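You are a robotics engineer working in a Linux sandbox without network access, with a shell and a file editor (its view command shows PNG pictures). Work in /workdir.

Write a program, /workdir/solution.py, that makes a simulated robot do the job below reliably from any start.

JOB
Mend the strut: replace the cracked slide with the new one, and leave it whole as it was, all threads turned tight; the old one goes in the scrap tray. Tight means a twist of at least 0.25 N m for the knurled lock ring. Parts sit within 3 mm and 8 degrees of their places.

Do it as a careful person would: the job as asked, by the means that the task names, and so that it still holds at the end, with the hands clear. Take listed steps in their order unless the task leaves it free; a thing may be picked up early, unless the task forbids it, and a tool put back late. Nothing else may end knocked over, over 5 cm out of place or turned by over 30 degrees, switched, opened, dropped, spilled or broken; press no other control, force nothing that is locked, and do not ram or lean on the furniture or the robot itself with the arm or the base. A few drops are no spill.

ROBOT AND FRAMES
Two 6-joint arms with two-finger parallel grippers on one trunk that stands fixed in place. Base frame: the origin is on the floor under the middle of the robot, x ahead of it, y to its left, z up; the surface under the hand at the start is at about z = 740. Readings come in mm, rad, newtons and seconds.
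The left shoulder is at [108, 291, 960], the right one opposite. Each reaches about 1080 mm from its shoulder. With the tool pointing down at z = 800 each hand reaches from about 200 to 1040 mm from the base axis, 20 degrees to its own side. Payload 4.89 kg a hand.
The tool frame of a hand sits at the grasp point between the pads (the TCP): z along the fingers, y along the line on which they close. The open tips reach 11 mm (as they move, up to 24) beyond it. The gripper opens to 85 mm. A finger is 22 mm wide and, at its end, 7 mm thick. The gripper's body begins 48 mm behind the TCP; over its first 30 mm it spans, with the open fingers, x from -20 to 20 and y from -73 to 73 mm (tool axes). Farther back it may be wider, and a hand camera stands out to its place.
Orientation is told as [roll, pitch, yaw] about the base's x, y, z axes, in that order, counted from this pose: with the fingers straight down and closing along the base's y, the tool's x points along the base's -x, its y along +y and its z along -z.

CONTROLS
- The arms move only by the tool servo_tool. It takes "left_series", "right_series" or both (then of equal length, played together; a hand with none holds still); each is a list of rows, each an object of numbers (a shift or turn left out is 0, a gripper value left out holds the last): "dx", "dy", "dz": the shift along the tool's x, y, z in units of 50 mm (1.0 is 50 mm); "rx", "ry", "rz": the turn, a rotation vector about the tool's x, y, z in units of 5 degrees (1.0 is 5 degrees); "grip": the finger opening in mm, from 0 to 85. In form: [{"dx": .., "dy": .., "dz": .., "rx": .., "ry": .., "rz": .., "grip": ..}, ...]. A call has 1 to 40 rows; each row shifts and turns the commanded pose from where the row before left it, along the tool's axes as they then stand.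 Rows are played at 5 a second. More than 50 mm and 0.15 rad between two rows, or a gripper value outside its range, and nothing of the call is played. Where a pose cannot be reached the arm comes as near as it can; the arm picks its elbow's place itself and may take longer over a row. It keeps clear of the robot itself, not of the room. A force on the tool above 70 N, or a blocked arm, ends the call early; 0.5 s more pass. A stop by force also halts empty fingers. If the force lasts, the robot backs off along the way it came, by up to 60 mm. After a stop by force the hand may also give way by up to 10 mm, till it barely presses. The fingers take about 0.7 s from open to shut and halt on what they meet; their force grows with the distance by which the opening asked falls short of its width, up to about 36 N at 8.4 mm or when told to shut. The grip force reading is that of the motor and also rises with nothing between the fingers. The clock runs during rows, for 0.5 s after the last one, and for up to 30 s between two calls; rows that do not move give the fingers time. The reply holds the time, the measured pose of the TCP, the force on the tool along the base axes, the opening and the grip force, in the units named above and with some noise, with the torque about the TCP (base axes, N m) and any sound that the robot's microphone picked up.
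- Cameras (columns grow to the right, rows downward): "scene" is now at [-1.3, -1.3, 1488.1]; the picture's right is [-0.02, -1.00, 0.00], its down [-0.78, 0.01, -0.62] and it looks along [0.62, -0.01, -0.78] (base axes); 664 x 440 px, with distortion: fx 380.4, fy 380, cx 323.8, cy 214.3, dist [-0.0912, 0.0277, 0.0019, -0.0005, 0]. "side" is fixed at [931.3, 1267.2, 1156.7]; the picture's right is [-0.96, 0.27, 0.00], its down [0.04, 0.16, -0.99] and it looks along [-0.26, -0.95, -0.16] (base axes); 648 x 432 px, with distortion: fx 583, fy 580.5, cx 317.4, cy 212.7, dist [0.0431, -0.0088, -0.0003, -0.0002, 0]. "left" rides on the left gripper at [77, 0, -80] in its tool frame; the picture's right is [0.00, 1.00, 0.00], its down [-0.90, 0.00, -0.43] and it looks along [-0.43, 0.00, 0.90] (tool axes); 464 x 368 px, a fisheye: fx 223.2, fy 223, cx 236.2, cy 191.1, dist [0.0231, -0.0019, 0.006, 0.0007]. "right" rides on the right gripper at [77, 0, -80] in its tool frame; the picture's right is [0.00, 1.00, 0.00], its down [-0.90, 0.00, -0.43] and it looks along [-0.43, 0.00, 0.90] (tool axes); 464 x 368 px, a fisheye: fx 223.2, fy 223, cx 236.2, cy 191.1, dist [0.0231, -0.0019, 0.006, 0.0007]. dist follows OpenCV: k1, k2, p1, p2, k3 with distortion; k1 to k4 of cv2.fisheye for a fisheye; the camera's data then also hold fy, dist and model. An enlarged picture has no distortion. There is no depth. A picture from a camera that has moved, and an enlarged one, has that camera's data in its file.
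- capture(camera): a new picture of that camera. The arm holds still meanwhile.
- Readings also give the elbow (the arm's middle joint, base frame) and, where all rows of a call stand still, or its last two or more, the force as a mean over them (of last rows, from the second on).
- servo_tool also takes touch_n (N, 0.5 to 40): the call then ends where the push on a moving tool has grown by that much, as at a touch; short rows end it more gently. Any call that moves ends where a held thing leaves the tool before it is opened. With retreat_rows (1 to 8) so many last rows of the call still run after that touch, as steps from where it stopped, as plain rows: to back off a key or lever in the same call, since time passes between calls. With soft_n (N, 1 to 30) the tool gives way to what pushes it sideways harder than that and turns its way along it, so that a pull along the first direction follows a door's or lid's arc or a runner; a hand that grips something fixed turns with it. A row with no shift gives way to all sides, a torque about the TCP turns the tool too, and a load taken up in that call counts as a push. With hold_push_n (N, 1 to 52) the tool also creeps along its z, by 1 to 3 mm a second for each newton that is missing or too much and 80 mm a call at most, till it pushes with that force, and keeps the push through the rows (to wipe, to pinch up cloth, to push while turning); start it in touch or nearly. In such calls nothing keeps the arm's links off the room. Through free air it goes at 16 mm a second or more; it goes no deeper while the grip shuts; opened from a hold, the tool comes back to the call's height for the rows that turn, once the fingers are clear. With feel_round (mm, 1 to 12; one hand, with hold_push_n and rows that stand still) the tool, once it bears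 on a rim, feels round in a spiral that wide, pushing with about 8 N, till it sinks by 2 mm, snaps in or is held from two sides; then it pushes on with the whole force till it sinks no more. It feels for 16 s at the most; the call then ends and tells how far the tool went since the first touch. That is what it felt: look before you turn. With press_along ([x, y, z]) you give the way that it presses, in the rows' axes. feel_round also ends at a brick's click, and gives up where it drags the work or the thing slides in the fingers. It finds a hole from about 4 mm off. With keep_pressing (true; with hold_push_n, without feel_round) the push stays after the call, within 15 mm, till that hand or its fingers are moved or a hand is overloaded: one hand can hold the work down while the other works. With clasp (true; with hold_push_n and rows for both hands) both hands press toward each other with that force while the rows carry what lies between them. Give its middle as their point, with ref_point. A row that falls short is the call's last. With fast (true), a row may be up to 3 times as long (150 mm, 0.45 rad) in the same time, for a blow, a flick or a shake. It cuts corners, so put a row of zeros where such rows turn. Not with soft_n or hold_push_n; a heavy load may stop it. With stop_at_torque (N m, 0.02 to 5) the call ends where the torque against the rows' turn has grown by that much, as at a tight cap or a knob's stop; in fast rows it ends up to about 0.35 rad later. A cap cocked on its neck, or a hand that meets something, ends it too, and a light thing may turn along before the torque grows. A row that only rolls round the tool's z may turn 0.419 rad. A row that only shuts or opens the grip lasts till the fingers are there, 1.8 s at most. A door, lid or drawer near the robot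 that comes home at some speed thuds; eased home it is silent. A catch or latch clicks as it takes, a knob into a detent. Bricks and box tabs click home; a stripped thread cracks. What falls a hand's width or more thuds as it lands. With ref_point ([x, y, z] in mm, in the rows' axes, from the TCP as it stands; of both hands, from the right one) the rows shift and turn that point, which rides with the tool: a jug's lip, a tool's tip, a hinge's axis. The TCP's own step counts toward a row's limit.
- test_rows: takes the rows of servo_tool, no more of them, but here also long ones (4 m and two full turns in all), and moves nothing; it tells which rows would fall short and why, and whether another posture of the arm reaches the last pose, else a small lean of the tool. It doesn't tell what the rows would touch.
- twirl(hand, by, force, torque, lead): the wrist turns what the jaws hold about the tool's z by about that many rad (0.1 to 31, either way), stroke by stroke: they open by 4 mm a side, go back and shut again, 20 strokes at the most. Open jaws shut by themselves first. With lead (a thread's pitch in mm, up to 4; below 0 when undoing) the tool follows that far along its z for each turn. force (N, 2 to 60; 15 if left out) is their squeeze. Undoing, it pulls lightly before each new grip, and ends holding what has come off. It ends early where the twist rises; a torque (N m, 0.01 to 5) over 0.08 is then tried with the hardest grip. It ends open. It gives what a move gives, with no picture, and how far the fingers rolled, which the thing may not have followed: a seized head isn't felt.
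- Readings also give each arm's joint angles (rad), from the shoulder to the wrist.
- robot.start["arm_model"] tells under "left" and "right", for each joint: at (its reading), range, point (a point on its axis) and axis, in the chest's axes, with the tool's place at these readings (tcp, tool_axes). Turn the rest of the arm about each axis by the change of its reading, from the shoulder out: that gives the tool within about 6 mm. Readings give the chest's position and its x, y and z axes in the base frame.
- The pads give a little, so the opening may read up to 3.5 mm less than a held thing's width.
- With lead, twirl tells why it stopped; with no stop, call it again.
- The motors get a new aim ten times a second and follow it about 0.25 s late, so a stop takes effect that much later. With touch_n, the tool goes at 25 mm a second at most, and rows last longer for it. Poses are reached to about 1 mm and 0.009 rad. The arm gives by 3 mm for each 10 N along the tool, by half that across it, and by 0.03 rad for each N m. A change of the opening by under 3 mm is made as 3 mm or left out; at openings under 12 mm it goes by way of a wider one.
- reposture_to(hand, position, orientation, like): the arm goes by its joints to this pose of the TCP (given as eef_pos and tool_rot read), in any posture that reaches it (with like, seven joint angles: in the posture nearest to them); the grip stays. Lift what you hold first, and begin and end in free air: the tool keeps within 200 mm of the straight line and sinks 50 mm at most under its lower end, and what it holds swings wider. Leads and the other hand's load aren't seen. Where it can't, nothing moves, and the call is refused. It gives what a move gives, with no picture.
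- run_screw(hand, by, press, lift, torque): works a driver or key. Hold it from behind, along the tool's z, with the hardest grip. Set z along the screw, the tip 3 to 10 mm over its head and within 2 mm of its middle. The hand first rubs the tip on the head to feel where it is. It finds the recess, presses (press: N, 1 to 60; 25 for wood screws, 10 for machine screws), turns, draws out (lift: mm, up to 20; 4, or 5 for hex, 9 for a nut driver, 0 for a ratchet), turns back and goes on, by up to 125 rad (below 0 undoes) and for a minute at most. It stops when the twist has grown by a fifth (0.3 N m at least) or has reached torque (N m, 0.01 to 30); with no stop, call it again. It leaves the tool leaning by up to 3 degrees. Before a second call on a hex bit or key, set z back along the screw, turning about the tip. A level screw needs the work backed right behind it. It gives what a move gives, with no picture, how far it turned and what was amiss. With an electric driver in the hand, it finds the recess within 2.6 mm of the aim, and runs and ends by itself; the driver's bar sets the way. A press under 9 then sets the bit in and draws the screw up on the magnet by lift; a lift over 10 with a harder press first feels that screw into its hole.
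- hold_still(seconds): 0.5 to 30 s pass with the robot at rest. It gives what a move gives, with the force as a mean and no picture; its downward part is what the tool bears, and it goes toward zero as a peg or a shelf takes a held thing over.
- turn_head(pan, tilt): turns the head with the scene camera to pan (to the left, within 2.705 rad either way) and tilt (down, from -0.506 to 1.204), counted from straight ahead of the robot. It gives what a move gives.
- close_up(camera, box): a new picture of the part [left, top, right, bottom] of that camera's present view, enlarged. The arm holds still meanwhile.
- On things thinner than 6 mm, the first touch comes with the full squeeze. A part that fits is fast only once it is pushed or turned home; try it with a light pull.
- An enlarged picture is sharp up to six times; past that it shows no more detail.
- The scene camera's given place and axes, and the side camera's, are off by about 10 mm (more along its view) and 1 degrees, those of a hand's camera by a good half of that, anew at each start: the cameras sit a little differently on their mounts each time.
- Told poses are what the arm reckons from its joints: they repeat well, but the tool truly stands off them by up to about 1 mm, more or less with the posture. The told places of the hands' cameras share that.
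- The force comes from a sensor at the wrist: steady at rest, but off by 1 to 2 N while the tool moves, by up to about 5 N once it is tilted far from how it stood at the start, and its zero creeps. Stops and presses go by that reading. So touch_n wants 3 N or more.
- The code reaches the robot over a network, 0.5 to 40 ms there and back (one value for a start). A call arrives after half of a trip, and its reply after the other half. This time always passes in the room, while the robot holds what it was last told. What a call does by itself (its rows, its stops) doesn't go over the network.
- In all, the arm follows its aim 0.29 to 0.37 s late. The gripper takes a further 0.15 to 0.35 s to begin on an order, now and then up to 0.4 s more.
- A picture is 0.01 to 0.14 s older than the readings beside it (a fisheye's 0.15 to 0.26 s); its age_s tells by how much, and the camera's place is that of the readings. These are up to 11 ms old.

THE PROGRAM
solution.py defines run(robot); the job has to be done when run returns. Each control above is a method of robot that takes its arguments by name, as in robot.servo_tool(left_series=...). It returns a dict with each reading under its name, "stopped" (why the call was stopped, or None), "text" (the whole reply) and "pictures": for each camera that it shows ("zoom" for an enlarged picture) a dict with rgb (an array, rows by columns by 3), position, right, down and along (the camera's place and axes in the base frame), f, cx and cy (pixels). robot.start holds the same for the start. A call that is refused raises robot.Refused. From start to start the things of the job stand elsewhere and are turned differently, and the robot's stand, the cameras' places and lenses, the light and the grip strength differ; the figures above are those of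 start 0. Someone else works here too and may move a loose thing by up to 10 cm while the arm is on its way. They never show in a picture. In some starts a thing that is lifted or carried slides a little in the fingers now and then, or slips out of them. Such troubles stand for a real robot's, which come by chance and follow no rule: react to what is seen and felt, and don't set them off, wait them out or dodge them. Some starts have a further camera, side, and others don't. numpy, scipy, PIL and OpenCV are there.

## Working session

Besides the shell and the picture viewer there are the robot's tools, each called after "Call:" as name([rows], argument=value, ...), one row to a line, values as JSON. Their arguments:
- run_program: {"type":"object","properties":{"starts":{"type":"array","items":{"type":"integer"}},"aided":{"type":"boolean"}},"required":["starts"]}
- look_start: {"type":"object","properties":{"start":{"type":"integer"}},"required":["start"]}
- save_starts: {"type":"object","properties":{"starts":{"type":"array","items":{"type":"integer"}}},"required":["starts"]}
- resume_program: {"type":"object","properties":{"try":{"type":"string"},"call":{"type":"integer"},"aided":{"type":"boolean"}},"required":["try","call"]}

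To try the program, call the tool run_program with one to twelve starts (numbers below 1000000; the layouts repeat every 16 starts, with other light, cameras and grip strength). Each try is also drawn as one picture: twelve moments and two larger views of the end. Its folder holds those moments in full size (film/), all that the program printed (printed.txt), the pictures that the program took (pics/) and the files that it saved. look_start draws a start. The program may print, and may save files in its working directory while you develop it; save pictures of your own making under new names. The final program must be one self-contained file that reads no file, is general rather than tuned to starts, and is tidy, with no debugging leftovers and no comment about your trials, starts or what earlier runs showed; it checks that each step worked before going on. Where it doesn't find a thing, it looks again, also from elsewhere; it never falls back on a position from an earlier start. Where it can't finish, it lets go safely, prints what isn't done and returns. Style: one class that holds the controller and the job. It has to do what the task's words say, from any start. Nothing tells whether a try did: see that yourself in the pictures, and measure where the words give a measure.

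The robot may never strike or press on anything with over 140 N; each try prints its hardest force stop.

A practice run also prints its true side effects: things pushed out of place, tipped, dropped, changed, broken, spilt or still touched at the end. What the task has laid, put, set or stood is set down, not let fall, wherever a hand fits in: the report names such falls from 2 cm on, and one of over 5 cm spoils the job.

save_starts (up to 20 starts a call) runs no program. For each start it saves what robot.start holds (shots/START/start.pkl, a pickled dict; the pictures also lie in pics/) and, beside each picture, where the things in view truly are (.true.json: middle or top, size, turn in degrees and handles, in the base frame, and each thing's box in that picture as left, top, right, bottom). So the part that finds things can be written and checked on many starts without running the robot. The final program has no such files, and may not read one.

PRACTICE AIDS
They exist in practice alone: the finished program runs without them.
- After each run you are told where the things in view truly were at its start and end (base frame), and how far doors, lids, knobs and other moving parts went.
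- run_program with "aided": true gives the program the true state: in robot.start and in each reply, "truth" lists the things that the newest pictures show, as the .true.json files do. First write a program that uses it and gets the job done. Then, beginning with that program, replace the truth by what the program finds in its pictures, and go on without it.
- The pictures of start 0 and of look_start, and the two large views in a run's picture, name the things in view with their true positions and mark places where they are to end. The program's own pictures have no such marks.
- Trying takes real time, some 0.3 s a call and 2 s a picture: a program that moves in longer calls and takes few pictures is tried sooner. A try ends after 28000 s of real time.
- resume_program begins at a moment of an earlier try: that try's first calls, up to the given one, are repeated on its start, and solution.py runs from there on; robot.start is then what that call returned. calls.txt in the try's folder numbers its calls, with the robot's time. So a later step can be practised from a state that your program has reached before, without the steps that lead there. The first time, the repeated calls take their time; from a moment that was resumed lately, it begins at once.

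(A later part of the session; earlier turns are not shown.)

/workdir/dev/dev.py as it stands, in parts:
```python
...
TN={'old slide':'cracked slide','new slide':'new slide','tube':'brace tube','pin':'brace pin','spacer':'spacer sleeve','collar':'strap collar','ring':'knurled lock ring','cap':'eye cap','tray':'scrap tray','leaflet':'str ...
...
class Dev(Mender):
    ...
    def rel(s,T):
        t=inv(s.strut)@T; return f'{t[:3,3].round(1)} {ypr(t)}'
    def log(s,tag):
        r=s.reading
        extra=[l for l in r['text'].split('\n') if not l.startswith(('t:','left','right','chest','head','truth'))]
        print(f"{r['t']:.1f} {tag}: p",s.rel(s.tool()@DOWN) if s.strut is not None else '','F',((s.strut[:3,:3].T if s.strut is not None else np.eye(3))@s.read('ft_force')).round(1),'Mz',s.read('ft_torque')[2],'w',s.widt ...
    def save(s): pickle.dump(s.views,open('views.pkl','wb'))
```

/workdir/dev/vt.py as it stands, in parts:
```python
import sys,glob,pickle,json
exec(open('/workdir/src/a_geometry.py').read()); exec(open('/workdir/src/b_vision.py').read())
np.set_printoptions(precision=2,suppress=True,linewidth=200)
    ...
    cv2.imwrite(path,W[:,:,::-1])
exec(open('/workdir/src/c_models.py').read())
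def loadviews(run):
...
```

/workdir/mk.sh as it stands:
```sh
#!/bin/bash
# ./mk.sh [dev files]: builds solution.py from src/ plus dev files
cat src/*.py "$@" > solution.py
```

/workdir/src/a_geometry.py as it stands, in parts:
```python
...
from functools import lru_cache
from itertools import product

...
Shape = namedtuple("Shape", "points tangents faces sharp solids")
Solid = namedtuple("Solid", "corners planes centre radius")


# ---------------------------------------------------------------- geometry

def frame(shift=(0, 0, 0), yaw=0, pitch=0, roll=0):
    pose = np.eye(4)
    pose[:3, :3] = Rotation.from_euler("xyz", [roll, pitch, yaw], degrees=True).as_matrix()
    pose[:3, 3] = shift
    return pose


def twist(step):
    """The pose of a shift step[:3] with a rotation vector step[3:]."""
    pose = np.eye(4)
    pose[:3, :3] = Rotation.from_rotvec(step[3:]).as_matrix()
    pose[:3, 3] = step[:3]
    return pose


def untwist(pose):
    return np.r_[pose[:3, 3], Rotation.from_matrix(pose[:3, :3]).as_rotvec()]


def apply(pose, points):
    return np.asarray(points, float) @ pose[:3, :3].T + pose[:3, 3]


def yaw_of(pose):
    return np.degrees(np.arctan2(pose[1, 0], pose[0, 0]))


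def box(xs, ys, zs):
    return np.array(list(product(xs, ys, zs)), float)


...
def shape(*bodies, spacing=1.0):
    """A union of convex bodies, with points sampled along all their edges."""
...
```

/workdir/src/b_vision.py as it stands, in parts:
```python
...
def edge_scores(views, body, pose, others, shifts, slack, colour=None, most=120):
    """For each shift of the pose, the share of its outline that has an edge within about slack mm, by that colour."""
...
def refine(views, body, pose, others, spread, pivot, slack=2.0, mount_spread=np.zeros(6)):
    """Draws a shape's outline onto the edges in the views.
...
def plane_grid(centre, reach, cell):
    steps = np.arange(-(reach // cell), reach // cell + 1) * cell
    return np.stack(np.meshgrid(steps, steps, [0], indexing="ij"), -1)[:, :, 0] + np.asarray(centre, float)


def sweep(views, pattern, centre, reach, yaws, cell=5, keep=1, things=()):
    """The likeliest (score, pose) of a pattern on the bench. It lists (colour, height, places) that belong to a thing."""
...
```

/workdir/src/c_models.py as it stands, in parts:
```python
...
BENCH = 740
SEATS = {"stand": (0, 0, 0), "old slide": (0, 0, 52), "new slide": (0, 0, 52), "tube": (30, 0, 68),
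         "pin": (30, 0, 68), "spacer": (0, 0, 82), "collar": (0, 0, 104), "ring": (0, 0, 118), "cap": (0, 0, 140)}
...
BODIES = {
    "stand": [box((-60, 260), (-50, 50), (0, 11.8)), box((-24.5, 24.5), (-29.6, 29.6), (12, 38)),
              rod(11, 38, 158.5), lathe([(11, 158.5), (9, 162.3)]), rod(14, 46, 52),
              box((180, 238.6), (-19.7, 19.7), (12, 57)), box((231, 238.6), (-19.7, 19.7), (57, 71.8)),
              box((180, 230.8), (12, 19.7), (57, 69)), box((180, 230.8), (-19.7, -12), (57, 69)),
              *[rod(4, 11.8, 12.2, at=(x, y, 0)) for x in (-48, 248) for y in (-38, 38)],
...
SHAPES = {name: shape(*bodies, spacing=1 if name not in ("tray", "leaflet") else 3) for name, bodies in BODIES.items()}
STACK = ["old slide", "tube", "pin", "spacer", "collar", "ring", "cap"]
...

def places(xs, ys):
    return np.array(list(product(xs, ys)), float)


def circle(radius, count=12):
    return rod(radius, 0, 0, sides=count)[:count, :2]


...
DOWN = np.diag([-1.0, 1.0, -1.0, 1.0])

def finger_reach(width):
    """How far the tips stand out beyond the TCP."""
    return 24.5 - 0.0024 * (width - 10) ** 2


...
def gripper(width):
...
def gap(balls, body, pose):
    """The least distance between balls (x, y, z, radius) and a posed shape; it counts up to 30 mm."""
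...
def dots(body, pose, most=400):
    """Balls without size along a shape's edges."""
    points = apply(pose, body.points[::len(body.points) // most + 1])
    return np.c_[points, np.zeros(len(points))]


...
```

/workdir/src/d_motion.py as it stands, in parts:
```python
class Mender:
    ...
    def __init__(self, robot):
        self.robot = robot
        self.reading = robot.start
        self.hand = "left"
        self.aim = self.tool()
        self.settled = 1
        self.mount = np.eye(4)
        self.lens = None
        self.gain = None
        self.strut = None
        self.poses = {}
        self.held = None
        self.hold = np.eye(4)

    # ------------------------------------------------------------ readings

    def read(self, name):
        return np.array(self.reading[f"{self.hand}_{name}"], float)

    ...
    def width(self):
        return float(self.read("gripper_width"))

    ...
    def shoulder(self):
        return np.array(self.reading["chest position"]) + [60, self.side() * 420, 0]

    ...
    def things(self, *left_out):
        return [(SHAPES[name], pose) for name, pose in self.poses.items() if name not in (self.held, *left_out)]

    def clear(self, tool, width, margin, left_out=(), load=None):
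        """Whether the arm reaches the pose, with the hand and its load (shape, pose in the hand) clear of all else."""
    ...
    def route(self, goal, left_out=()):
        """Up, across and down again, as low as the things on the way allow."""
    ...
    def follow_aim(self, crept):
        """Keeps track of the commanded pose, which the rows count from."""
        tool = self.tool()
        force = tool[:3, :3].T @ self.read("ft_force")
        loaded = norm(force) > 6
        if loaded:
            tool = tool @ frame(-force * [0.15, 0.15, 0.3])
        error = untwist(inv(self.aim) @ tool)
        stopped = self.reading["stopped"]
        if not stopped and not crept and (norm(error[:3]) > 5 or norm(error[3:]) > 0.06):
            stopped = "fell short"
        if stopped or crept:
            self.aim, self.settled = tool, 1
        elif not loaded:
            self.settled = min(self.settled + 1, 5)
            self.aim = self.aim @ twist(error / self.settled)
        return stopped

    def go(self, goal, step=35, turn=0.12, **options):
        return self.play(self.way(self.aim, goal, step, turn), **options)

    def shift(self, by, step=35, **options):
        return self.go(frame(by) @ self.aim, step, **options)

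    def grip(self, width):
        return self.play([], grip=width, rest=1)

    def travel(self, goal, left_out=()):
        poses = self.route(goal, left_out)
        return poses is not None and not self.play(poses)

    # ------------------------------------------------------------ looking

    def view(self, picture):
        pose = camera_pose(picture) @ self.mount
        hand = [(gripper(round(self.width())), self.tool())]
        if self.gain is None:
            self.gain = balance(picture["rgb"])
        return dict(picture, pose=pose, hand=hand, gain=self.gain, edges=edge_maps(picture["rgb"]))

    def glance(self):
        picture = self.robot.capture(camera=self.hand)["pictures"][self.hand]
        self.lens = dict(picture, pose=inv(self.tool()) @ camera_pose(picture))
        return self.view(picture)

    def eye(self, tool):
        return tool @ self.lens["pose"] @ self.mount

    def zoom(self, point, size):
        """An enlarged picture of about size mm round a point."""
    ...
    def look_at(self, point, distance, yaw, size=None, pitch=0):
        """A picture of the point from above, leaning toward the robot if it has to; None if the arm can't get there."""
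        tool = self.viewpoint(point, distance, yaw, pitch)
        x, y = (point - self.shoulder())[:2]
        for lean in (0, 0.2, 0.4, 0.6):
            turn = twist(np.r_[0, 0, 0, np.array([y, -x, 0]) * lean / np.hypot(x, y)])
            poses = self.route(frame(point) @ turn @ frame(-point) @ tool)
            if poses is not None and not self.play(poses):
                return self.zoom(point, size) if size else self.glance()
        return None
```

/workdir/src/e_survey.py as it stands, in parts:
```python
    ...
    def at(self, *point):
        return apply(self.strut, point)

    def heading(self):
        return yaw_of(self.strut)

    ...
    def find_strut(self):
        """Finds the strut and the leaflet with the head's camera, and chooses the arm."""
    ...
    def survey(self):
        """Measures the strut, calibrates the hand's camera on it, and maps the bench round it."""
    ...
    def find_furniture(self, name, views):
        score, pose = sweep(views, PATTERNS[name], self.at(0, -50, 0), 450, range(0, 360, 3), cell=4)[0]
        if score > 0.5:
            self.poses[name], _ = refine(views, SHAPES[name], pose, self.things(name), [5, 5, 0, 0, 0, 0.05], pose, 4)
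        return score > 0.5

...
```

```bash
cd /workdir; python3 - <<'E'
s=open('src/a_geometry.py').read()
s=s.replace('''Solid = namedtuple("Solid", "corners planes centre radius")
''','''Solid = namedtuple("Solid", "corners planes centre radius")
Part = namedtuple("Part", "colour middle size spot rests fitting loose")
Grasp = namedtuple("Grasp", "pose width")

UP = np.array([0.0, 0.0, 1.0])
''')
s=s.replace('''def box(xs''','''def turned(pose, point, axis, degrees):
    """The pose turned about an axis through a point."""
    return frame(point) @ twist(np.r_[0, 0, 0, np.radians(degrees) * axis]) @ frame(-point) @ pose


def angle_between(a, b):
    return np.degrees(np.arctan2(norm(np.cross(a, b)), a @ b))


def box(xs''',1)
open('src/a_geometry.py','w').write(s)
s=open('src/d_motion.py').read()
s=s.replace('''        for lean in (0, 0.2, 0.4, 0.6):
            turn = twist(np.r_[0, 0, 0, np.array([y, -x, 0]) * lean / np.hypot(x, y)])
            poses = self.route(frame(point) @ turn @ frame(-point) @ tool)
''','''        for lean in (0, 12, 24, 36):
            poses = self.route(turned(tool, point, np.array([y, -x, 0]) / np.hypot(x, y), lean))
''')
s=s.replace('''        poses = self.route(goal, left_out)
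        return poses is not None and not self.play(poses)
''','''        poses = self.route(goal, left_out)
        stopped = "there is no free way" if poses is None else self.play(poses)
        if stopped:
            raise RuntimeError(stopped)

    def force(self):
        return self.read("ft_force") - self.force_zero

    def ease(self, goal, force, step):
        """Goes straight to the goal until the hand meets that force. Returns by how much it is short of the goal."""
        way = goal[:3, 3] - self.aim[:3, 3]
        if self.go(goal, step, touch_n=force, rest=1):
            self.play([])
            self.check_grip()
        return (goal - self.unloaded())[:3, 3] @ way / max(norm(way), 1e-6) + self.sprung(way)

    def check_grip(self):
        if self.held and self.width() < self.held_width - 5:
            raise RuntimeError(f"the {self.held} has left the fingers")
''')
s=s.replace('''        return (goal - self.unloaded())[:3, 3] @ way / max(norm(way), 1e-6) + self.sprung(way)
''','''        return (goal - self.tool())[:3, 3] @ way / max(norm(way), 1e-6)
''')
s=s.replace('''        self.hold = np.eye(4)
''','''        self.hold = np.eye(4)
        self.held_width = 0
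        self.force_zero = np.zeros(3)
        self.overview = []
        self.room = None
''')
s=s.replace('''        force = tool[:3, :3].T @ self.read("ft_force")''','''        force = tool[:3, :3].T @ self.force()''')
open('src/d_motion.py','w').write(s)
s=open('src/c_models.py').read()
s=s.replace('''

def finger_reach(width):''','''

def grasps(point, width, depths, yaws=(0,), pitches=(0,), axis=UP, turns=(0,)):
    """Grasps in a part's frame that pinch the point, so deep between the fingers, also turned about the part's axis."""
    return [Grasp(turned(frame(point, yaw, pitch) @ DOWN @ frame((0, 0, -depth)), np.zeros(3), np.array(axis), turn), width)
            for depth in depths for pitch in pitches for yaw in yaws for turn in turns]


def around(step):
    return sorted(range(-180, 180, step), key=abs)


def pinches(point, width, yaws=around(20)):
    """Grasps from all sides, for a part that lies the wrong way."""
    return grasps(point, width, (20, 13), yaws, around(12))


def slide_part(colour):
    return Part(colour, (13, 0, 15), 90, (150, 150), [(0, 0), (9.5, 90), (9.5, -90), (0, 180)],
                grasps((34, 0, 19), 19.2, [12], pitches=(25, 18, 32)),
                pinches((0, 0, 15), 33.6, (0, 180, 25, -25, 155, -155)) + pinches((13.5, 0, 15), 60.7, (90, -90)))


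PARTS = {
    "old slide": slide_part("grey"),
    "new slide": slide_part("dark"),
    "tube": Part("pale", (94, 0, 0), 250, (124, 92), [(1, roll) for roll in (11, -11, 34, -34, 56, -56, 79, -79)],
                 grasps((62, 0, 0), 22, [19], pitches=(15, 8), axis=(1, 0, 0), turns=range(-56, 57, 4)),
                 grasps((90, 0, 0), 22, [19], (0, 180), (0, 15, -15), (1, 0, 0), range(-100, 101, 4))),
    "pin": Part("gold", (0, 14, 0), 80, (-30, 104), [(0, 0), (0, -90)],
                grasps((0, 28, 0), 15.2, [21.5], [-90], (-15, -8, -22)),
                pinches((0, 26, 0), 15.2, (90, -90))),
    "spacer": Part("pale", (0, 0, 11), 70, (-92, 100), [(0, 0), (0, 90)],
                   grasps((0, 0, 17), 29.6, [19], around(30)), pinches((0, 0, 11), 29.6)),
    "collar": Part("pale", (-10, 0, 7), 85, (110, 152), [(0, 0), (-20, 90), (-20, -90)],
                   grasps((0, 0, 7), 30.5, [18.5], (0, 180, 30, -30, 150, -150)),
                   pinches((0, 0, 7), 30.5, (0, 180, 25, -25, 155, -155)) + pinches((-10, 0, 7), 51.5, (90, -90))),
    "ring": Part("gold", (0, 0, 8), 70, (40, 152), [(0, 0), (0, 90)],
                 grasps((0, 0, 8), 38, [21], around(30)), pinches((0, 0, 8), 38)),
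    "cap": Part("dark", (0, 0, 24), 90, (-62, 160), [(0, 0), (0, 90), *[(pitch, 90) for pitch in (30, -30, 60, -60, 90)]],
                grasps((0, 0, 13), 30.5, [17], around(30)), pinches((0, 0, 15), 30.5)),
}
ROUND = ("spacer", "ring")
POST_TOP = 162


def resting(name, rest):
    """A part's pose when it lies on the plane z = 0 with that (pitch, roll) and has its middle over the origin."""
    pose = frame(pitch=rest[0], roll=rest[1])
    pose[:3, 3] = -apply(pose, PARTS[name].middle)
    pose[2, 3] -= apply(pose, SHAPES[name].points)[:, 2].min()
    return pose


def footprint(name):
    """The pattern of a part that rests on the mat."""
    points = apply(resting(name, PARTS[name].rests[0]), SHAPES[name].points)
    hull = points[ConvexHull(points[:, :2]).vertices, :2]
    directions = circle(1, 16)
    rim = hull[(directions @ hull.T).argmax(1)] + 14 * directions
    inner = points[::len(points) // 24, :2] * 0.85
    return [(PARTS[name].colour, 0.7 * points[:, 2].max(), inner), ("mat", 0, rim)]


def finger_reach(width):''',1)
open('src/c_models.py','w').write(s)
E
cat > src/f_parts.py <<'E'

    # ------------------------------------------------------------ finding parts

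    def middle(self, name):
        return apply(self.poses[name], PARTS[name].middle)

    def on_post(self, name):
        offset = apply(inv(self.strut), self.poses[name][:3, 3])
        return name not in ("tube", "pin") and norm(offset[:2]) < 4 and offset[2] > 45

    def on_strut(self, name):
        return name in self.poses and (self.on_post(name) or norm((self.poses[name] - self.seat(name))[:3, 3]) < 24)

    def match(self, name, views, guesses, shifts, anchor, axes, spread, slack=1.5):
        """The best (score, pose) of a part near the shifted guesses. spread counts along the axes, at the anchor."""
        body, colour, others = SHAPES[name], PARTS[name].colour, self.things(name)
        if self.held not in (None, name):
            others.append((SHAPES[self.held], self.tool() @ self.hold))
        rough, fine = [], []
        for guess in guesses:
            scores = edge_scores(views, body, guess, others, shifts, slack, colour)
            rough.append((scores.max(), frame(shifts[scores.argmax()]) @ guess))
        for _, pose in sorted(rough, key=lambda item: -item[0])[:3]:
            pivot = (frame(yaw=yaw_of(pose)) if axes is None else axes).copy()
            pivot[:3, 3] = apply(pose, anchor)
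            pose, _ = refine(views, body, pose, others, spread, pivot, slack)
            fine.append((edge_scores(views, body, pose, others, np.zeros((1, 3)), 0.4, colour)[0], pose))
        return max(fine, key=lambda item: item[0])

    def match_on_post(self, name, views, pose, yaws, rises):
        guesses = [pose @ frame(yaw=yaw) for yaw in ([0] if name in ROUND else yaws)]
        return self.match(name, views, guesses, np.outer(rises, UP), (0, 0, 0), None,
                          [0.3, 0.3, 2, 0.004, 0.004, 0 if name in ROUND else 0.1], 1)

    def match_loose(self, name, views, poses, yaws, reach, tilt=0.015):
        middle = PARTS[name].middle
        guesses = [turned(pose, apply(pose, middle), UP, yaw) for pose in poses
                   for yaw in ([0] if name in ROUND and pose[2, 2] > 0.9 else yaws)]
        shifts = plane_grid((0, 0, 0), reach, max(1.5, reach / 10)).reshape(-1, 3)
        spread = [3, 3, 40 * tilt, tilt, tilt, 0 if len(guesses) == 1 and name in ROUND else 0.1]
        score, pose = self.match(name, views, guesses, shifts, middle, None, spread, max(1.5, reach / 12))
        if name == "tube" and not self.on_strut(name):
            guesses = [pose @ frame(roll=roll) for roll in range(-90, 90, 11)]
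            guesses = [guess if guess[2, 2] > 0 else guess @ frame(roll=180) for guess in guesses]
            spread[3] = 0.1
            score, pose = self.match(name, views, guesses, np.zeros((1, 3)), middle, None, spread, 1)
        return score, pose

    def sight(self, name, views):
        """Measures a part where it is thought to be. Returns whether it was there."""
        pose, step = self.poses[name], 400 / PARTS[name].size
        if self.on_post(name):
            pose = frame(self.at(0, 0, 0) * [1, 1, 0] + UP * pose[2, 3], yaw_of(pose))
            score, pose = self.match_on_post(name, views, pose, np.arange(-4, 5) * step, np.arange(-6, 6.5))
        else:
            score, pose = self.match_loose(name, views, [pose], np.arange(-3, 4) * step, 12)
        if score > FOUND:
            self.poses[name] = pose
        return score > FOUND

    def close_views(self, point, size, turns=(0, -90, 90, 180)):
        """Two enlarged pictures of a place, from different sides."""
        views = []
        for turn in turns:
            view = self.look_at(point, 130 + 0.7 * size, self.heading() + turn, size) if len(views) < 2 else None
            views += [view] if view else []
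        return views

    def hunt(self, name, near):
        """Looks for a part that isn't where it was: at its seat, round a place, and then all over the mat."""
        self.poses.pop(name, None)
        if norm((near - self.seat(name)[:3, 3])[:2]) < 120 and self.found_seated(name):
            return
        tried = []
        for spots in ([near] * 2, [self.at(u, 30, 0) for u in (-200, 100, 100, 400)]):
            views = [self.look_at(np.r_[spot[:2], BENCH], 420, self.heading() - 90 * (k % 2)) for k, spot in enumerate(spots)]
            if self.found_loose(name, [view for view in views if view], near, tried):
                return
        raise RuntimeError(f"the {name} can't be found")

    def found_seated(self, name):
        seat, part = self.seat(name), PARTS[name]
        if not all(self.on_strut(other) for other in self.below(name)):
            return False
        views = self.close_views(apply(seat, part.middle) + 10 * UP, part.size + 40)
        if name in ("tube", "pin"):
            score, pose = self.match_loose(name, views, [frame(rise * UP) @ seat for rise in (0, 8, 16)], [0], 20, 0.05)
        else:
            score, pose = self.match_on_post(name, views, seat, range(0, 360, 6), np.arange(-2, 30))
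        if score > FOUND:
            self.poses[name] = pose
        return score > FOUND

    def found_loose(self, name, views, near, tried):
        """Takes a close look at the places in the views that have the part's colour, the likeliest first."""
        part = PARTS[name]
        known = [(UPRIGHTS, self.strut), *self.things("stand", "tray")]
        spots = sweep(views, footprint(name), self.at(50, -30, 0), 520, range(0, 180, 6 if name == "tube" else 30), 4, 8, known)
        for score, spot in sorted(spots, key=lambda item: norm((item[1][:3, 3] - near)[:2]) / 2000 - item[0])[:4]:
            point = spot[:3, 3]
            if score < 0.15 or any(norm(point - other) < 25 for other in tried):
                continue
            tried.append(point)
            point = point + UP * self.floor_at(point)
            close = self.close_views(point + 12 * UP, part.size + 60)
            poses = [frame(point) @ resting(name, rest) for rest in part.rests[:1 if name == "tube" else None]]
            score, pose = self.match_loose(name, close, poses, np.arange(0, 360, 600 / part.size), 30, 0.04)
            if score > FOUND:
                self.poses[name] = pose
                return True
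        return False

    def floor_at(self, point):
        """How high above the mat a thing rests there."""
        for name in ("stand", "tray"):
            if name in self.poses:
                floor = SHAPES[name].solids[0].corners
                if np.all(np.abs(apply(inv(self.poses[name]), point) - floor.mean(0))[:2] < np.ptp(floor, axis=0)[:2] / 2):
                    return floor[:, 2].max()
        return 0

    def below(self, name):
        """The parts that have to be on the strut before this one."""
        slide = "old slide" if self.on_strut("old slide") else "new slide"
        return [] if "slide" in name else [slide, *STACK[1:STACK.index(name)]]

    def look_in_hand(self):
        """Measures how the part sits between the fingers. Returns the picture."""
        name, tool = self.held, self.tool()
        pose, anchor = tool @ self.hold, apply(inv(self.hold), (0, 0, 15))
        focus, size = ((16, 0, 0), 90) if name == "tube" else (PARTS[name].middle, PARTS[name].size + 10)
        views = [self.zoom(apply(pose, focus), size)]
        guesses = [pose @ frame(roll=roll) for roll in (range(-24, 25, 6) if name == "tube" else [0])]
        spread = np.array([0.5, 0.3, 0.3, 0.05 if name == "tube" else 0.004, 0.005, 0.01])
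        kept, pose = self.match(name, views, guesses, np.zeros((1, 3)), anchor, tool, spread, 1)
        guesses = [turned(pose, apply(pose, anchor), tool[:3, 1], pitch) for pitch in range(-30, 31, 5)]
        shifts = box(np.arange(-18, 19, 1.5), [0], np.arange(-27, 16, 1.5)) @ tool[:3, :3].T
        slid, other = self.match(name, views, guesses, shifts, anchor, tool, np.maximum(spread, [3, 0, 3, 0, 0.1, 0]))
        self.report(kept, pose, slid, other)
        if max(kept, slid) < FOUND:
            raise RuntimeError(f"the {name} is not seen where it should be in the hand")
        self.hold = inv(tool) @ (other if slid > kept + 0.06 else pose)
        return views

    def report(self, *args):
        pass

    # ------------------------------------------------------------ taking and setting down

    def approachable(self, name, tool, width):
        return all(self.clear(frame(rise * UP) @ tool, width + GAPE, 0.5, [name]) for rise in (0, 20, 40, HOVER))

    def ranked(self, options, *poses):
        """The grasps that come from above at all these poses, those that suit them best first."""
        def cost(item):
            k, grasp = item
            return k / len(options) + sum(np.hypot(lean / 40, slant / 10) for lean, slant in tilts[k])

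        tilts = [[(angle_between(tool[:3, 2], -UP), abs(angle_between(tool[:3, 1], UP) - 90))
                  for tool in (pose @ grasp.pose for pose in poses)] for grasp in options]
        usable = [(k, grasp) for k, grasp in enumerate(options) if all(lean < 70 for lean, _ in tilts[k])]
        return [grasp for _, grasp in sorted(usable, key=cost)]

    def grasp_for(self, name, *goals):
        """A grasp in which the part can be taken, and fitted at the goals; or None."""
        poses = [self.poses[name], *goals]
        for grasp in self.ranked(PARTS[name].fitting, poses[0]):
            if all(self.approachable(name, pose @ grasp.pose, grasp.width) for pose in poses):
                return grasp
        return None

    def free_spots(self, name, rest):
        """Poses in which the part can rest on the bare mat, the handiest first."""
        lying, spot = resting(name, rest), np.r_[PARTS[name].spot, 0]
        feet = dots(SHAPES[name], lying, 60)[:, :3]
        options = product(plane_grid(spot, 260, 20).reshape(-1, 3), around(45))
        found = []
        for place, yaw in sorted(options, key=lambda item: norm(item[0] - spot) + abs(item[1]) / 2.5):
            cells = np.clip(apply(frame(place, yaw), feet)[:, :2] / 5 + 100, 0, 200).round().astype(int)
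            if self.room[cells[:, 0], cells[:, 1]].min() >= 20:
                pose = self.strut @ frame(place, yaw) @ lying
                balls = dots(SHAPES[name], pose, 60)
                if all(gap(balls + [0, 0, 0, 25 * (other == "new slide")], SHAPES[other], self.poses[other]) > 16
                       for other in self.poses if other != name):
                    found.append(pose)
            if len(found) == 60:
                break
        return found

    def take(self, name, grasp):
        """Takes the part, after a last look from above it."""
        part, planned = PARTS[name], self.poses[name]
        hover = frame(HOVER * UP) @ planned @ grasp.pose
        self.grip(min(grasp.width + GAPE, 85))
        views = []
        for tool in [self.beside(hover), hover]:
            self.travel(tool)
            views.append(self.zoom(self.middle(name), part.size + 20))
        if not self.sight(name, views):
            self.hunt(name, apply(planned, part.middle))
        change = untwist(inv(planned) @ self.poses[name])
        tool = self.poses[name] @ grasp.pose
        if norm(change[:3]) > 8 or norm(change[3:]) > 0.45 or not self.approachable(name, tool, grasp.width):
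            raise RuntimeError(f"the {name} has moved")
        self.force_zero = self.read("ft_force")
        self.go(frame(35 * UP) @ tool, 15, rest=0)
        if self.ease(tool, 6, 5) > 2:
            raise RuntimeError(f"something is in the way at the {name}")
        self.play([])
        self.hold = inv(self.tool()) @ self.poses[name]
        self.grip(0)
        if not -4 < self.width() - grasp.width < 2.5:
            raise RuntimeError(f"the fingers have missed the {name}")
        self.held, self.held_width = name, self.width()
        self.hold[1, 3] -= (self.hold @ grasp.pose)[1, 3]

    def beside(self, tool):
        options = [frame(rise * UP) @ tool @ frame((0, y, 0)) for rise in (15, 60) for y in (-60, 60)]
        return next((pose for pose in options if self.clear(pose, self.width(), 12)), tool)

    def bring(self, pose):
        """Carries the held part to a pose, by how it is seen to sit in the hand. Returns that picture."""
        self.travel(pose @ inv(self.hold))
        self.check_grip()
        views = self.look_in_hand()
        self.force_zero = self.read("ft_force")
        return views

    def lower(self, pose, force=3):
        """Lowers the held part till it rests. Returns how far above the pose that is."""
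        tool = pose @ inv(self.hold)
        if self.ease(frame(6 * UP) @ tool, 2 * force, 5) < 2:
            self.ease(frame(-4 * UP) @ tool, force, 1)
        return self.tool()[2, 3] - tool[2, 3]

    def release(self):
        """Lets go of the part and draws back."""
        if self.held:
            self.poses[self.held] = self.tool() @ self.hold
        self.grip(min(self.width() + GAPE, 85))
        self.held = None
        self.shift(HOVER * UP, 15)

    def set_down(self, goals):
        """Sets the held part down at the first of the poses that suits the hand."""
        name = self.held
        for _ in range(3):
            goal = next((pose for pose in goals if self.approachable(name, pose @ inv(self.hold), self.width())), None)
            if goal is None:
                break
            self.bring(frame(35 * UP) @ goal)
            if self.approachable(name, goal @ inv(self.hold), self.width()):
                self.go(frame(30 * UP) @ goal @ inv(self.hold), 10, rest=1)
                if self.lower(goal) < 3:
                    self.release()
                    self.poses[name] = goal
                    return
                self.shift(40 * UP, 10)
                goals = [pose for pose in goals if norm((pose - goal)[:3, 3]) > 50]
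        raise RuntimeError(f"there is no place to set the {name} down")

    def park(self):
        self.set_down(self.free_spots(self.held, PARTS[self.held].rests[0]))

    def rearrange(self, name):
        """Takes a part that lies awkwardly and sets it down the right way up, or nearer to that."""
        part, pose = PARTS[name], self.poses[name]
        for rest in part.rests:
            spots = self.free_spots(name, rest)
            for grasp in self.ranked(part.loose, pose, resting(name, rest))[:150]:
                tool = pose @ grasp.pose
                if (self.approachable(name, tool, grasp.width)
                        and gap(dots(SHAPES[name], pose), gripper(round(grasp.width + GAPE)), tool) > 2
                        and any(self.approachable(name, spot @ grasp.pose, grasp.width) for spot in spots)):
                    self.take(name, grasp)
                    self.shift(40 * UP, 10)
                    return self.set_down(spots)
        raise RuntimeError(f"the {name} lies where the fingers can't take it")
E
cat > src/g_job.py <<'E'

    # ------------------------------------------------------------ the ring's thread

    def stroke_range(self):
        """The yaws between which the hand can turn over the post, the clockwise end first."""
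        def free(yaw):
            return self.clear(self.over_ring(yaw), 50, 2, ["ring", "collar"])

        yaws = np.degrees(np.arctan2(*(self.at(0, 0, 0) - self.shoulder())[1::-1])) + np.arange(-130, 131, 10)
        runs = [list(run) for usable, run in groupby(yaws, free) if usable]
        longest = max(runs, key=len, default=[])
        if len(longest) < 4:
            raise RuntimeError("the hand has no room to turn the ring")
        return longest[0], longest[-1]

    def over_ring(self, yaw, rise=0):
        return frame(self.at(0, 0, 147 + rise), yaw) @ DOWN

    def regrip_ring(self, yaw, rise):
        """Lets go of the ring and takes it again at that yaw. Returns the twist that the wrist reads without load."""
        self.held = None
        self.grip(50)
        self.go(self.over_ring(yaw, rise), turn=0.14)
        self.force_zero, zero = self.read("ft_force"), self.read("ft_torque")[2]
        self.grip(0)
        if abs(self.width() - 38) > 4:
            raise RuntimeError("the fingers have missed the ring")
        return zero

    def unscrew(self):
        """Turns the ring until it comes off its thread at a light pull."""
        low, high = self.stroke_range()
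        rise, lead = self.poses["ring"][2, 3] - self.seat("ring")[2, 3], PITCH * (high - low) / 360
        for _ in range(int(7 * 360 / (high - low))):
            self.regrip_ring(low, rise)
            rise = min(rise + lead, THREAD)
            self.go(self.over_ring(high, rise), turn=0.14)
            if rise > THREAD - 1:
                if self.ease(self.over_ring(high, rise + 9), 6, 1.5) < 2:
                    self.held, self.held_width = "ring", self.width()
                    self.hold = inv(PARTS["ring"].fitting[0].pose)
                    return
                self.go(self.over_ring(high, rise))
        raise RuntimeError("the ring does not come off its thread")

    def tighten(self):
        """Runs the ring down its thread and turns it tight."""
        low, high = self.stroke_range()
        rise, lead = self.poses["ring"][2, 3] - self.seat("ring")[2, 3], PITCH * (high - low) / 360
        for _ in range(int(7 * 360 / (high - low))):
            zero = self.regrip_ring(high, max(rise, 0))
            rise -= lead
            if self.go(self.over_ring(low, max(rise, 0) - 0.7), turn=0.12, stop_at_torque=0.12):
                zero = self.regrip_ring(high, 0)
                if self.twist_home(zero) >= TIGHT:
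                    self.release()
                    self.poses["ring"] = self.seat("ring")
                    return
        raise RuntimeError("the ring does not get tight")

    def twist_home(self, zero):
        """Turns on in small steps while the twist grows. Returns the greatest twist."""
        twists = [0]
        while max(twists) < 1.25 * TIGHT and len(twists) < 16 and len(twists) - np.argmax(twists) < 5:
            self.play([self.aim @ frame(yaw=2), self.aim @ frame(yaw=4)], rest=2)
            twists.append(self.read("ft_torque")[2] - zero)
        self.report("twists", twists)
        return max(twists)

    # ------------------------------------------------------------ taking apart

    def draw_off(self, name):
        """Draws the held part clear of the strut."""
        if name == "ring" and self.poses[name][2, 3] < self.seat(name)[2, 3] + THREAD + 3:
            self.unscrew()
        if name == "cap":
            self.shift(24 * UP, 3, rest=1)
        by = {"pin": 32 * self.strut[:3, 1], "tube": 45 * UP}.get(name)
        if by is None:
            by = UP * (self.at(0, 0, POST_TOP + 15) - (self.tool() @ self.hold)[:3, 3])[2]
        goal = frame(by) @ self.aim
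        for force in (12, 20, 30):
            if self.ease(goal, force, 5) < 3:
                return self.check_grip()
            goal = self.eased_off(goal, by)
        raise RuntimeError(f"the {name} is stuck")

    def eased_off(self, goal, way):
        """The goal, shifted across the way by as much as the hand is being pushed aside."""
        force, way = self.force(), way / norm(way)
        return frame(np.clip(0.15 * (force - way * (force @ way)), -1.5, 1.5)) @ goal

    def fetch(self, name, *goals):
        """Takes the part from wherever it is, in a grasp that also suits the goals."""
        if name not in self.poses:
            self.hunt(name, self.at(0, 0, 0))
        for _ in range(4):
            upright = self.poses[name][2, 2] > (0.4 if name == "tube" else 0.9)
            grasp = self.grasp_for(name, *goals) if upright else None
            if grasp:
                self.take(name, grasp)
                if self.on_strut(name):
                    return self.draw_off(name)
                self.shift(40 * UP, 10, rest=1)
                return self.check_grip()
            self.rearrange(name)
        raise RuntimeError(f"the {name} can't be brought into a good grasp")

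    def remove(self, name):
        if self.on_strut(name) or name not in self.poses or norm(self.middle(name)[:2] - self.at(60, 0, 0)[:2]) < 60:
            self.fetch(name)
            self.park()

    def sight_tray(self):
        """Measures the tray from above; where it isn't seen, looks along the whole mat."""
        spots = [self.poses["tray"][:3, 3]] if "tray" in self.poses else []
        for spot in [*spots, *[self.at(u, 30, 0) for u in (-250, 100, 400)]]:
            view = self.look_at(spot, 330, self.heading() - 90) or self.look_at(spot, 330, self.heading())
            if view and self.find_furniture("tray", [view]):
                return
        raise RuntimeError("the scrap tray can't be found")

    def in_tray(self, name):
        return name in self.poses and np.all(np.abs(apply(inv(self.poses["tray"]), self.middle(name))) < [60, 45, 32])

    def scrap(self, name):
        """Sets the old slide down in the scrap tray."""
        self.fetch(name)
        self.sight_tray()
        self.check_grip()
        lying = resting(name, PARTS[name].rests[0])
        self.set_down([frame(apply(self.poses["tray"], (x, 0, 4)), self.heading() + yaw) @ lying
                       for x in (0, -15, 15) for yaw in around(30)])
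        self.inspect(name)
        self.sight_tray()
        if not self.in_tray(name):
            raise RuntimeError("the old slide is not in the tray")

    # ------------------------------------------------------------ putting together

    def require_clear(self, name, pose):
        if not self.clear(pose @ inv(self.hold), self.width(), 0.3, [name]):
            raise RuntimeError(f"the {name} has slid too far in the fingers")

    def slip_on(self, name):
        """Slips the held part over the post and down to its seat."""
        seat = self.seat(name)
        over = frame(UP * (self.at(0, 0, POST_TOP) - seat[:3, 3])[2]) @ seat
        for _ in range(3):
            self.bring(frame(20 * UP) @ over)
            self.require_clear(name, seat)
            self.go(frame(5 * UP) @ over @ inv(self.hold), 5, rest=1)
            if self.ease(frame(-10 * UP) @ over @ inv(self.hold), 8, 1.5) < 3:
                break
            self.shift(15 * UP, 5, rest=1)
        else:
            raise RuntimeError(f"the {name} does not go over the post")
        seat = frame(UP * {"ring": THREAD, "cap": 5}.get(name, 0)) @ seat
        for force in (3, 5, 8):
            seat = self.eased_off(seat, UP)
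            if self.lower(seat, force) < 2:
                break
        if name == "cap":
            self.press_cap()
        self.release()

    def press_cap(self):
        home = (self.seat("cap") @ inv(self.hold))[2, 3]
        for force in (12, 20, 30, 40, 50):
            self.play([], rest=5, hold_push_n=force)
            self.report("press", force, self.tool()[2, 3] - home)
            if "click" in self.reading["text"]:
                break
        self.shift(0.3 * self.force()[2] * UP, 3)

    def sight_fork(self, views):
        """The slide's pose as it shows in the same picture as the part that has to go into its fork."""
        score, pose = self.match("new slide", views, [self.poses["new slide"]], np.zeros((1, 3)), (0, 0, 0), None,
                                 [0.3, 0.5, 0.2, 0.002, 0.002, 0.02], 1)
        self.report("fork", score, pose)
        return pose if score > FOUND else self.poses["new slide"]

    def lay_tube(self):
        """Lowers the tube's tongue into the fork, and then its far end into the cradle."""
        seat = self.seat("tube")
        for aside in (0, 0, 0.6, -0.6, 1.2, -1.2):
            views = self.bring(self.poses["new slide"] @ frame((30, 0, 16 + 32)))
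            self.require_clear("tube", seat)
            entry = self.sight_fork(views) @ frame((30.3, aside, 16))
            self.go(frame(27 * UP) @ entry @ inv(self.hold), 3)
            if self.ease(frame(17 * UP) @ entry @ inv(self.hold), 3, 0.7) < 2:
                goal = frame((entry - self.poses["new slide"] @ frame((30, 0, 16)))[:3, 3]) @ seat @ frame((-0.4, 0, 0))
                self.go(frame(17 * UP) @ goal @ inv(self.hold), 1, turn=0.01, rest=1)
                if self.lower(goal) < 2.5:
                    return self.release()
            self.go(frame(32 * UP) @ entry @ inv(self.hold), 4, rest=1)
        raise RuntimeError("the tube does not go into the fork")

    def push_pin(self):
        """Pushes the pin through the fork and the tongue, up to its flange."""
        for u, z in ((0, 0), (0, 0), (0, 0.9), (0, -0.9), (0.9, 0), (-0.9, 0)):
            views = self.bring(self.poses["new slide"] @ frame((30, 32, 16)))
            self.require_clear("pin", self.seat("pin"))
            goal = self.sight_fork(views) @ frame((30 + u, -2, 16 + z)) @ inv(self.hold)
            way = -self.strut[:3, 1]
            self.go(frame(-29 * way) @ goal, 3)
            for force in (4, 6, 9):
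                if self.ease(goal, force, 1.5) < 3.5:
                    return self.release()
                goal = self.eased_off(goal, way)
            self.go(frame(-34 * way) @ goal, 4, rest=1)
        raise RuntimeError("the pin does not go through its holes")

    def inspect(self, name):
        """Looks at a part that has just been let go."""
        views = [self.zoom(self.middle(name), PARTS[name].size + 20)]
        self.travel(self.beside(self.aim))
        views.append(self.zoom(self.middle(name), PARTS[name].size + 20))
        if not self.sight(name, views):
            self.hunt(name, self.middle(name))

    def sits_right(self, name, rise=0):
        if name not in self.poses:
            return False
        offset = inv(self.seat(name)) @ self.poses[name]
        axis = {"pin": 1, "spacer": 2, "ring": 2}.get(name, 0)
        turn = angle_between(offset[:3, axis], np.eye(3)[axis])
        turn = min(turn, 180 - turn) if name == "cap" else turn
        return norm(offset[:3, 3] - rise * UP) < 2.2 and turn < (6 if name == "pin" else 4)

    def install(self, name):
        """Puts the part in its place on the strut and checks that it sits right."""
        rises = np.arange(THREAD + 1) if name == "ring" else [0]
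        if not any(self.sits_right(name, rise) for rise in rises):
            self.fetch(name, self.seat(name))
            if name == "tube":
                self.lay_tube()
            elif name == "pin":
                self.push_pin()
            else:
                self.slip_on(name)
            self.inspect(name)
        if name == "ring" and any(self.sits_right(name, rise) for rise in rises):
            self.travel(self.over_ring(self.stroke_range()[1], HOVER))
            self.grip(50)
            self.go(self.over_ring(self.stroke_range()[1], THREAD), 10)
            self.tighten()
            self.inspect(name)
        if not self.sits_right(name):
            raise RuntimeError(f"the {name} does not sit right")

    # ------------------------------------------------------------ the job

    def recover(self):
        """After a step has failed: leaves the hand empty and above the work, and finds what it held."""
        self.play([])
        name = self.held
        if name and self.width() > self.held_width - 5:
            self.poses[name] = self.tool() @ self.hold
            if self.on_strut(name):
                self.draw_off(name)
            self.park()
        else:
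            place = self.tool()[:3, 3]
            self.held = None
            self.grip(min(max(self.width() + GAPE, 40), 85))
            self.shift(HOVER * UP, 15)
            if name:
                self.hunt(name, place)

    def persist(self, step, name):
        """Does a step, and tries it again if something goes wrong."""
        trouble = None
        for _ in range(7):
            try:
                if trouble:
                    self.recover()
                return step(name)
            except (RuntimeError, self.robot.Refused) as error:
                trouble = error
                print(f"{name}: {trouble}")
        raise RuntimeError(trouble)

    def work(self):
        self.find_strut()
        self.survey()
        if not self.found_loose("new slide", self.overview, self.at(300, 0, 0), []):
            self.hunt("new slide", self.at(300, 0, 0))
        for name in STACK[:0:-1]:
            self.persist(self.remove, name)
        self.persist(self.scrap, "old slide")
        for name in ["new slide", *STACK[1:]]:
            self.persist(self.install, name)
E
python3 - <<'E'
s=open('/workdir/src/c_models.py').read()
s=s.replace('''POST_TOP = 162
''','''POST_TOP = 162
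PITCH = 1.5     # of the ring's thread
THREAD = 4      # how far above its seat the ring is free of the thread
TIGHT = 0.3     # N m, with a margin over what the job asks
GAPE = 14       # how much wider than a part the fingers open
HOVER = 60      # how high above a grasp the hand stops to look
FOUND = 0.3     # the share of a part's outline that has to show
''')
s=s.replace('''

def places(xs, ys):''','''UPRIGHTS = shape(*BODIES["stand"][1:])


def places(xs, ys):''',1)
open('/workdir/src/c_models.py','w').write(s)
s=open('/workdir/src/a_geometry.py').read()
s=s.replace("from itertools import product","from itertools import groupby, product")
open('/workdir/src/a_geometry.py','w').write(s)
E
cat >> dev/dev.py <<'E'
    def report(s,*a):
        if isinstance(a[0],str): print('   ',*[s.rel(x) if getattr(x,'shape',0)==(4,4) else np.round(x,2) if not isinstance(x,str) else x for x in a])
        else:
            P=s.tool()@s.hold; f=lambda Q:(lambda d:np.r_[d[:3],np.degrees(d[3:])].round(1))(untwist(inv(s.tool()@frame((0,0,15)))@Q@inv(P)@s.tool()@frame((0,0,15))))
            print(f'    inhand {s.held} kept {a[0]:.2f} {f(a[1])} slid {a[2]:.2f} {f(a[3])}')
    def match_on_post(s,n,*a):
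        r=super().match_on_post(n,*a); print(f'    post {n} {r[0]:.2f} {s.rel(r[1])}',s.err(n,r[1])); return r
    def match_loose(s,n,*a):
        r=super().match_loose(n,*a); print(f'    loose {n} {r[0]:.2f} {s.rel(r[1])}',s.err(n,r[1])); return r
    def err(s,n,P):
        t=s.T.get(TN[n]); c={'tube':(94,0,0),'pin':(0,10.7,0),'collar':(-10.3,0,7),'cap':(0,0,27),'old slide':(13.7,0,15),'new slide':(13.7,0,15)}.get(n,PARTS[n].middle)
        if not t: return ''
        return f"err {(s.strut[:3,:3].T@(apply(P,c)-t['centre'])).round(1)} {(yaw_of(P)-t['yaw'])%360-180:.0f} tilt {t['tilt']}"
    def ease(s,goal,force,step):
        r=super().ease(goal,force,step)
        if r>1.5: s.log(f'  ease f{force} short {r:.1f}')
        return r
    def persist(s,step,name):
        print(f"== {s.reading['t']:.0f}s call~{s.calls} {step.__name__} {name}"); s.tag=step.__name__+' '+name
        try: return super().persist(step,name)
        finally: s.save()
    calls=0
    def play(s,*a,**k):
        r=super().play(*a,**k)
        t=s.reading['text']
        if 'heard' in t or (r and 'touch_n' not in k): s.log('  play '+str(r)[:60])
        return r
E
cat > dev/x3.py <<'E'
def run(robot):
    m=Dev(robot); t0=time.process_time()
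    try: m.work()
    finally:
        m.save(); print('cpu',time.process_time()-t0,'t',m.reading['t'])
E
./mk.sh dev/dev.py dev/x3.py; time python3 -c "import solution"
```

```text
real	0m1.059s
user	0m1.192s
sys	0m0.044s
```

Call:
run_program(starts=[9], aided=true)

```text
start 9: the program crashed; ended at 1200 s after 723 calls; force stops 0; side effects: none; picture: runs/019_start9/film.png
truly, at the start (base frame, mm): new slide middle [886.0, 484.0, 755.0], turned 31.0 degrees; brace tube middle [777.0, 218.0, 808.0], turned -135.0 degrees; brace pin middle [703.0, 159.0, 808.0], turned -135.0 degrees; spacer sleeve middle [689.0, 131.0, 833.0], turned -135.0 degrees; strap collar middle [682.0, 124.0, 851.0], turned -135.0 degrees; knurled lock ring middle [689.0, 131.0, 866.0], turned -135.0 degrees; eye cap middle [689.0, 131.0, 907.0], turned -135.0 degrees; cracked slide middle [699.0, 140.0, 807.0], turned -135.0 degrees; scrap tray top [459.0, -78.0, 744.0], turned -132.0 degrees; scrap tray middle [459.0, -78.0, 755.0], turned -132.0 degrees; set screw box middle [679.0, -269.0, 762.0], turned -138.0 degrees; strut leaflet middle [900.0, 40.0, 873.0], turned -142.0 degrees
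truly, at the end (base frame, mm): new slide middle [719.0, 373.0, 755.0], turned -134.0 degrees; brace tube middle [710.0, 286.0, 753.0], turned -135.0 degrees; brace pin middle [598.0, 181.0, 747.0], turned -135.0 degrees; spacer sleeve middle [553.0, 136.0, 751.0], turned -134.0 degrees; strap collar middle [660.0, 316.0, 747.0], turned -135.0 degrees; knurled lock ring middle [610.0, 267.0, 748.0], turned -74.0 degrees; eye cap middle [532.0, 199.0, 767.0], turned -135.0 degrees; cracked slide middle [459.0, -76.0, 759.0], turned -135.0 degrees; scrap tray top [459.0, -78.0, 744.0], turned -132.0 degrees; strut leaflet middle [900.0, 40.0, 873.0], turned -142.0 degrees; piping strip middle [1021.0, 605.0, 762.0], turned -135.0 degrees; piping strip middle [1052.0, 636.0, 762.0], turned -135.0 degrees; piping strip middle [1143.0, 484.0, 762.0], turned -135.0 degrees
 0.1 -0.3  0.1]
1063.3   ease f3 short 4.6: p [195.1 146.8  34.9] [-90.8   6.6  -9.5] F [ 1.3 -0.4  1.4] Mz 0.01 w 60.4 
    loose new slide 0.55 [177.9 164.9  17.3] [ 0.3  9.  90.1] err [-0.   0.9 -1.1] -1 tilt 90
    inhand new slide kept 0.53 [ 0.4 -0.7  0.2  0.  -0.  -0.1] slid 0.59 [-0.  -1.   0.8  0.1 -0.1 -0.1]
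1089.0   ease f3 short 4.4: p [195.  147.8  35.4] [-91.2   6.2  -9.5] F [ 0.6 -0.4  1.6] Mz -0.01 w 60.4 
new slide: the new slide can't be brought into a good grasp
    loose new slide 0.55 [177.9 164.7  17.1] [-0.1  9.1 90.1] err [ 0.5 -0.  -1.3] -1 tilt 90
    inhand new slide kept 0.55 [ 0.5 -0.8  0.1  0.1 -0.  -0.1] slid 0.62 [ 0.4 -1.   0.3  0.1 -0.1 -0.1]
1120.2   ease f3 short 4.5: p [195.1 146.3  35. ] [-91.1   6.2  -9.5] F [ 0.4 -0.4  0.9] Mz -0.03 w 60.4 
    loose new slide 0.56 [177.9 164.1  17.2] [ 0.1  9.1 90.2] err [-0.2  0.2 -1.1] -1 tilt 90
    inhand new slide kept 0.49 [ 0.7 -0.8  0.1  0.   0.  -0. ] slid 0.58 [ 0.4 -1.3  0.6  0.1  0.1  0.1]
1145.7   ease f3 short 4.7: p [194.9 146.6  35.1] [-90.9   5.8  -9.9] F [0.7 0.3 1.3] Mz 0.01 w 60.4 
    loose new slide 0.59 [178.1 164.4  17. ] [ 0.1  9.1 90.1] err [ 0.   0.4 -1.3] -1 tilt 90
    inhand new slide kept 0.55 [ 0.2 -0.9  0.   0.  -0.  -0. ] slid 0.60 [ 0.1 -1.2  0.2  0.  -0.2  0. ]
1171.5   ease f3 short 4.2: p [194.2 147.1  34.6] [-91.2   5.8  -9.5] F [ 0.9 -0.5  1.2] Mz 0.01 w 60.4 
    loose new slide 0.56 [177.1 164.3  17. ] [-0.1  9.  90.2] err [ 0.5  0.3 -1.3] -1 tilt 90
    inhand new slide kept 0.52 [ 0.4 -0.8  0.1  0.  -0.1 -0.1] slid 0.60 [ 0.1 -1.1  0.5  0.  -0.3 -0. ]
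1196.8   ease f3 short 4.0: p [195.6 147.1  34.5] [-90.8   6.1  -9.5] F [0.1 0.3 2. ] Mz 0.0 w 60.4 
new slide: the new slide can't be brought into a good grasp
cpu 61.553446631999996 t 1200.1
Traceback (most recent call last):
  File "solution.py", line 1482, in run
    try: m.work()
         ~~~~~~^^
  File "solution.py", line 1417, in work
    self.persist(self.install, name)
    ~~~~~~~~~~~~^^^^^^^^^^^^^^^^^^^^
  File "solution.py", line 1472, in persist
    try: return super().persist(step,name)
                ~~~~~~~~~~~~~~~^^^^^^^^^^^
  File "solution.py", line 1406, in persist
    raise RuntimeError(trouble)
RuntimeError: the new slide can't be brought into a good grasp
```

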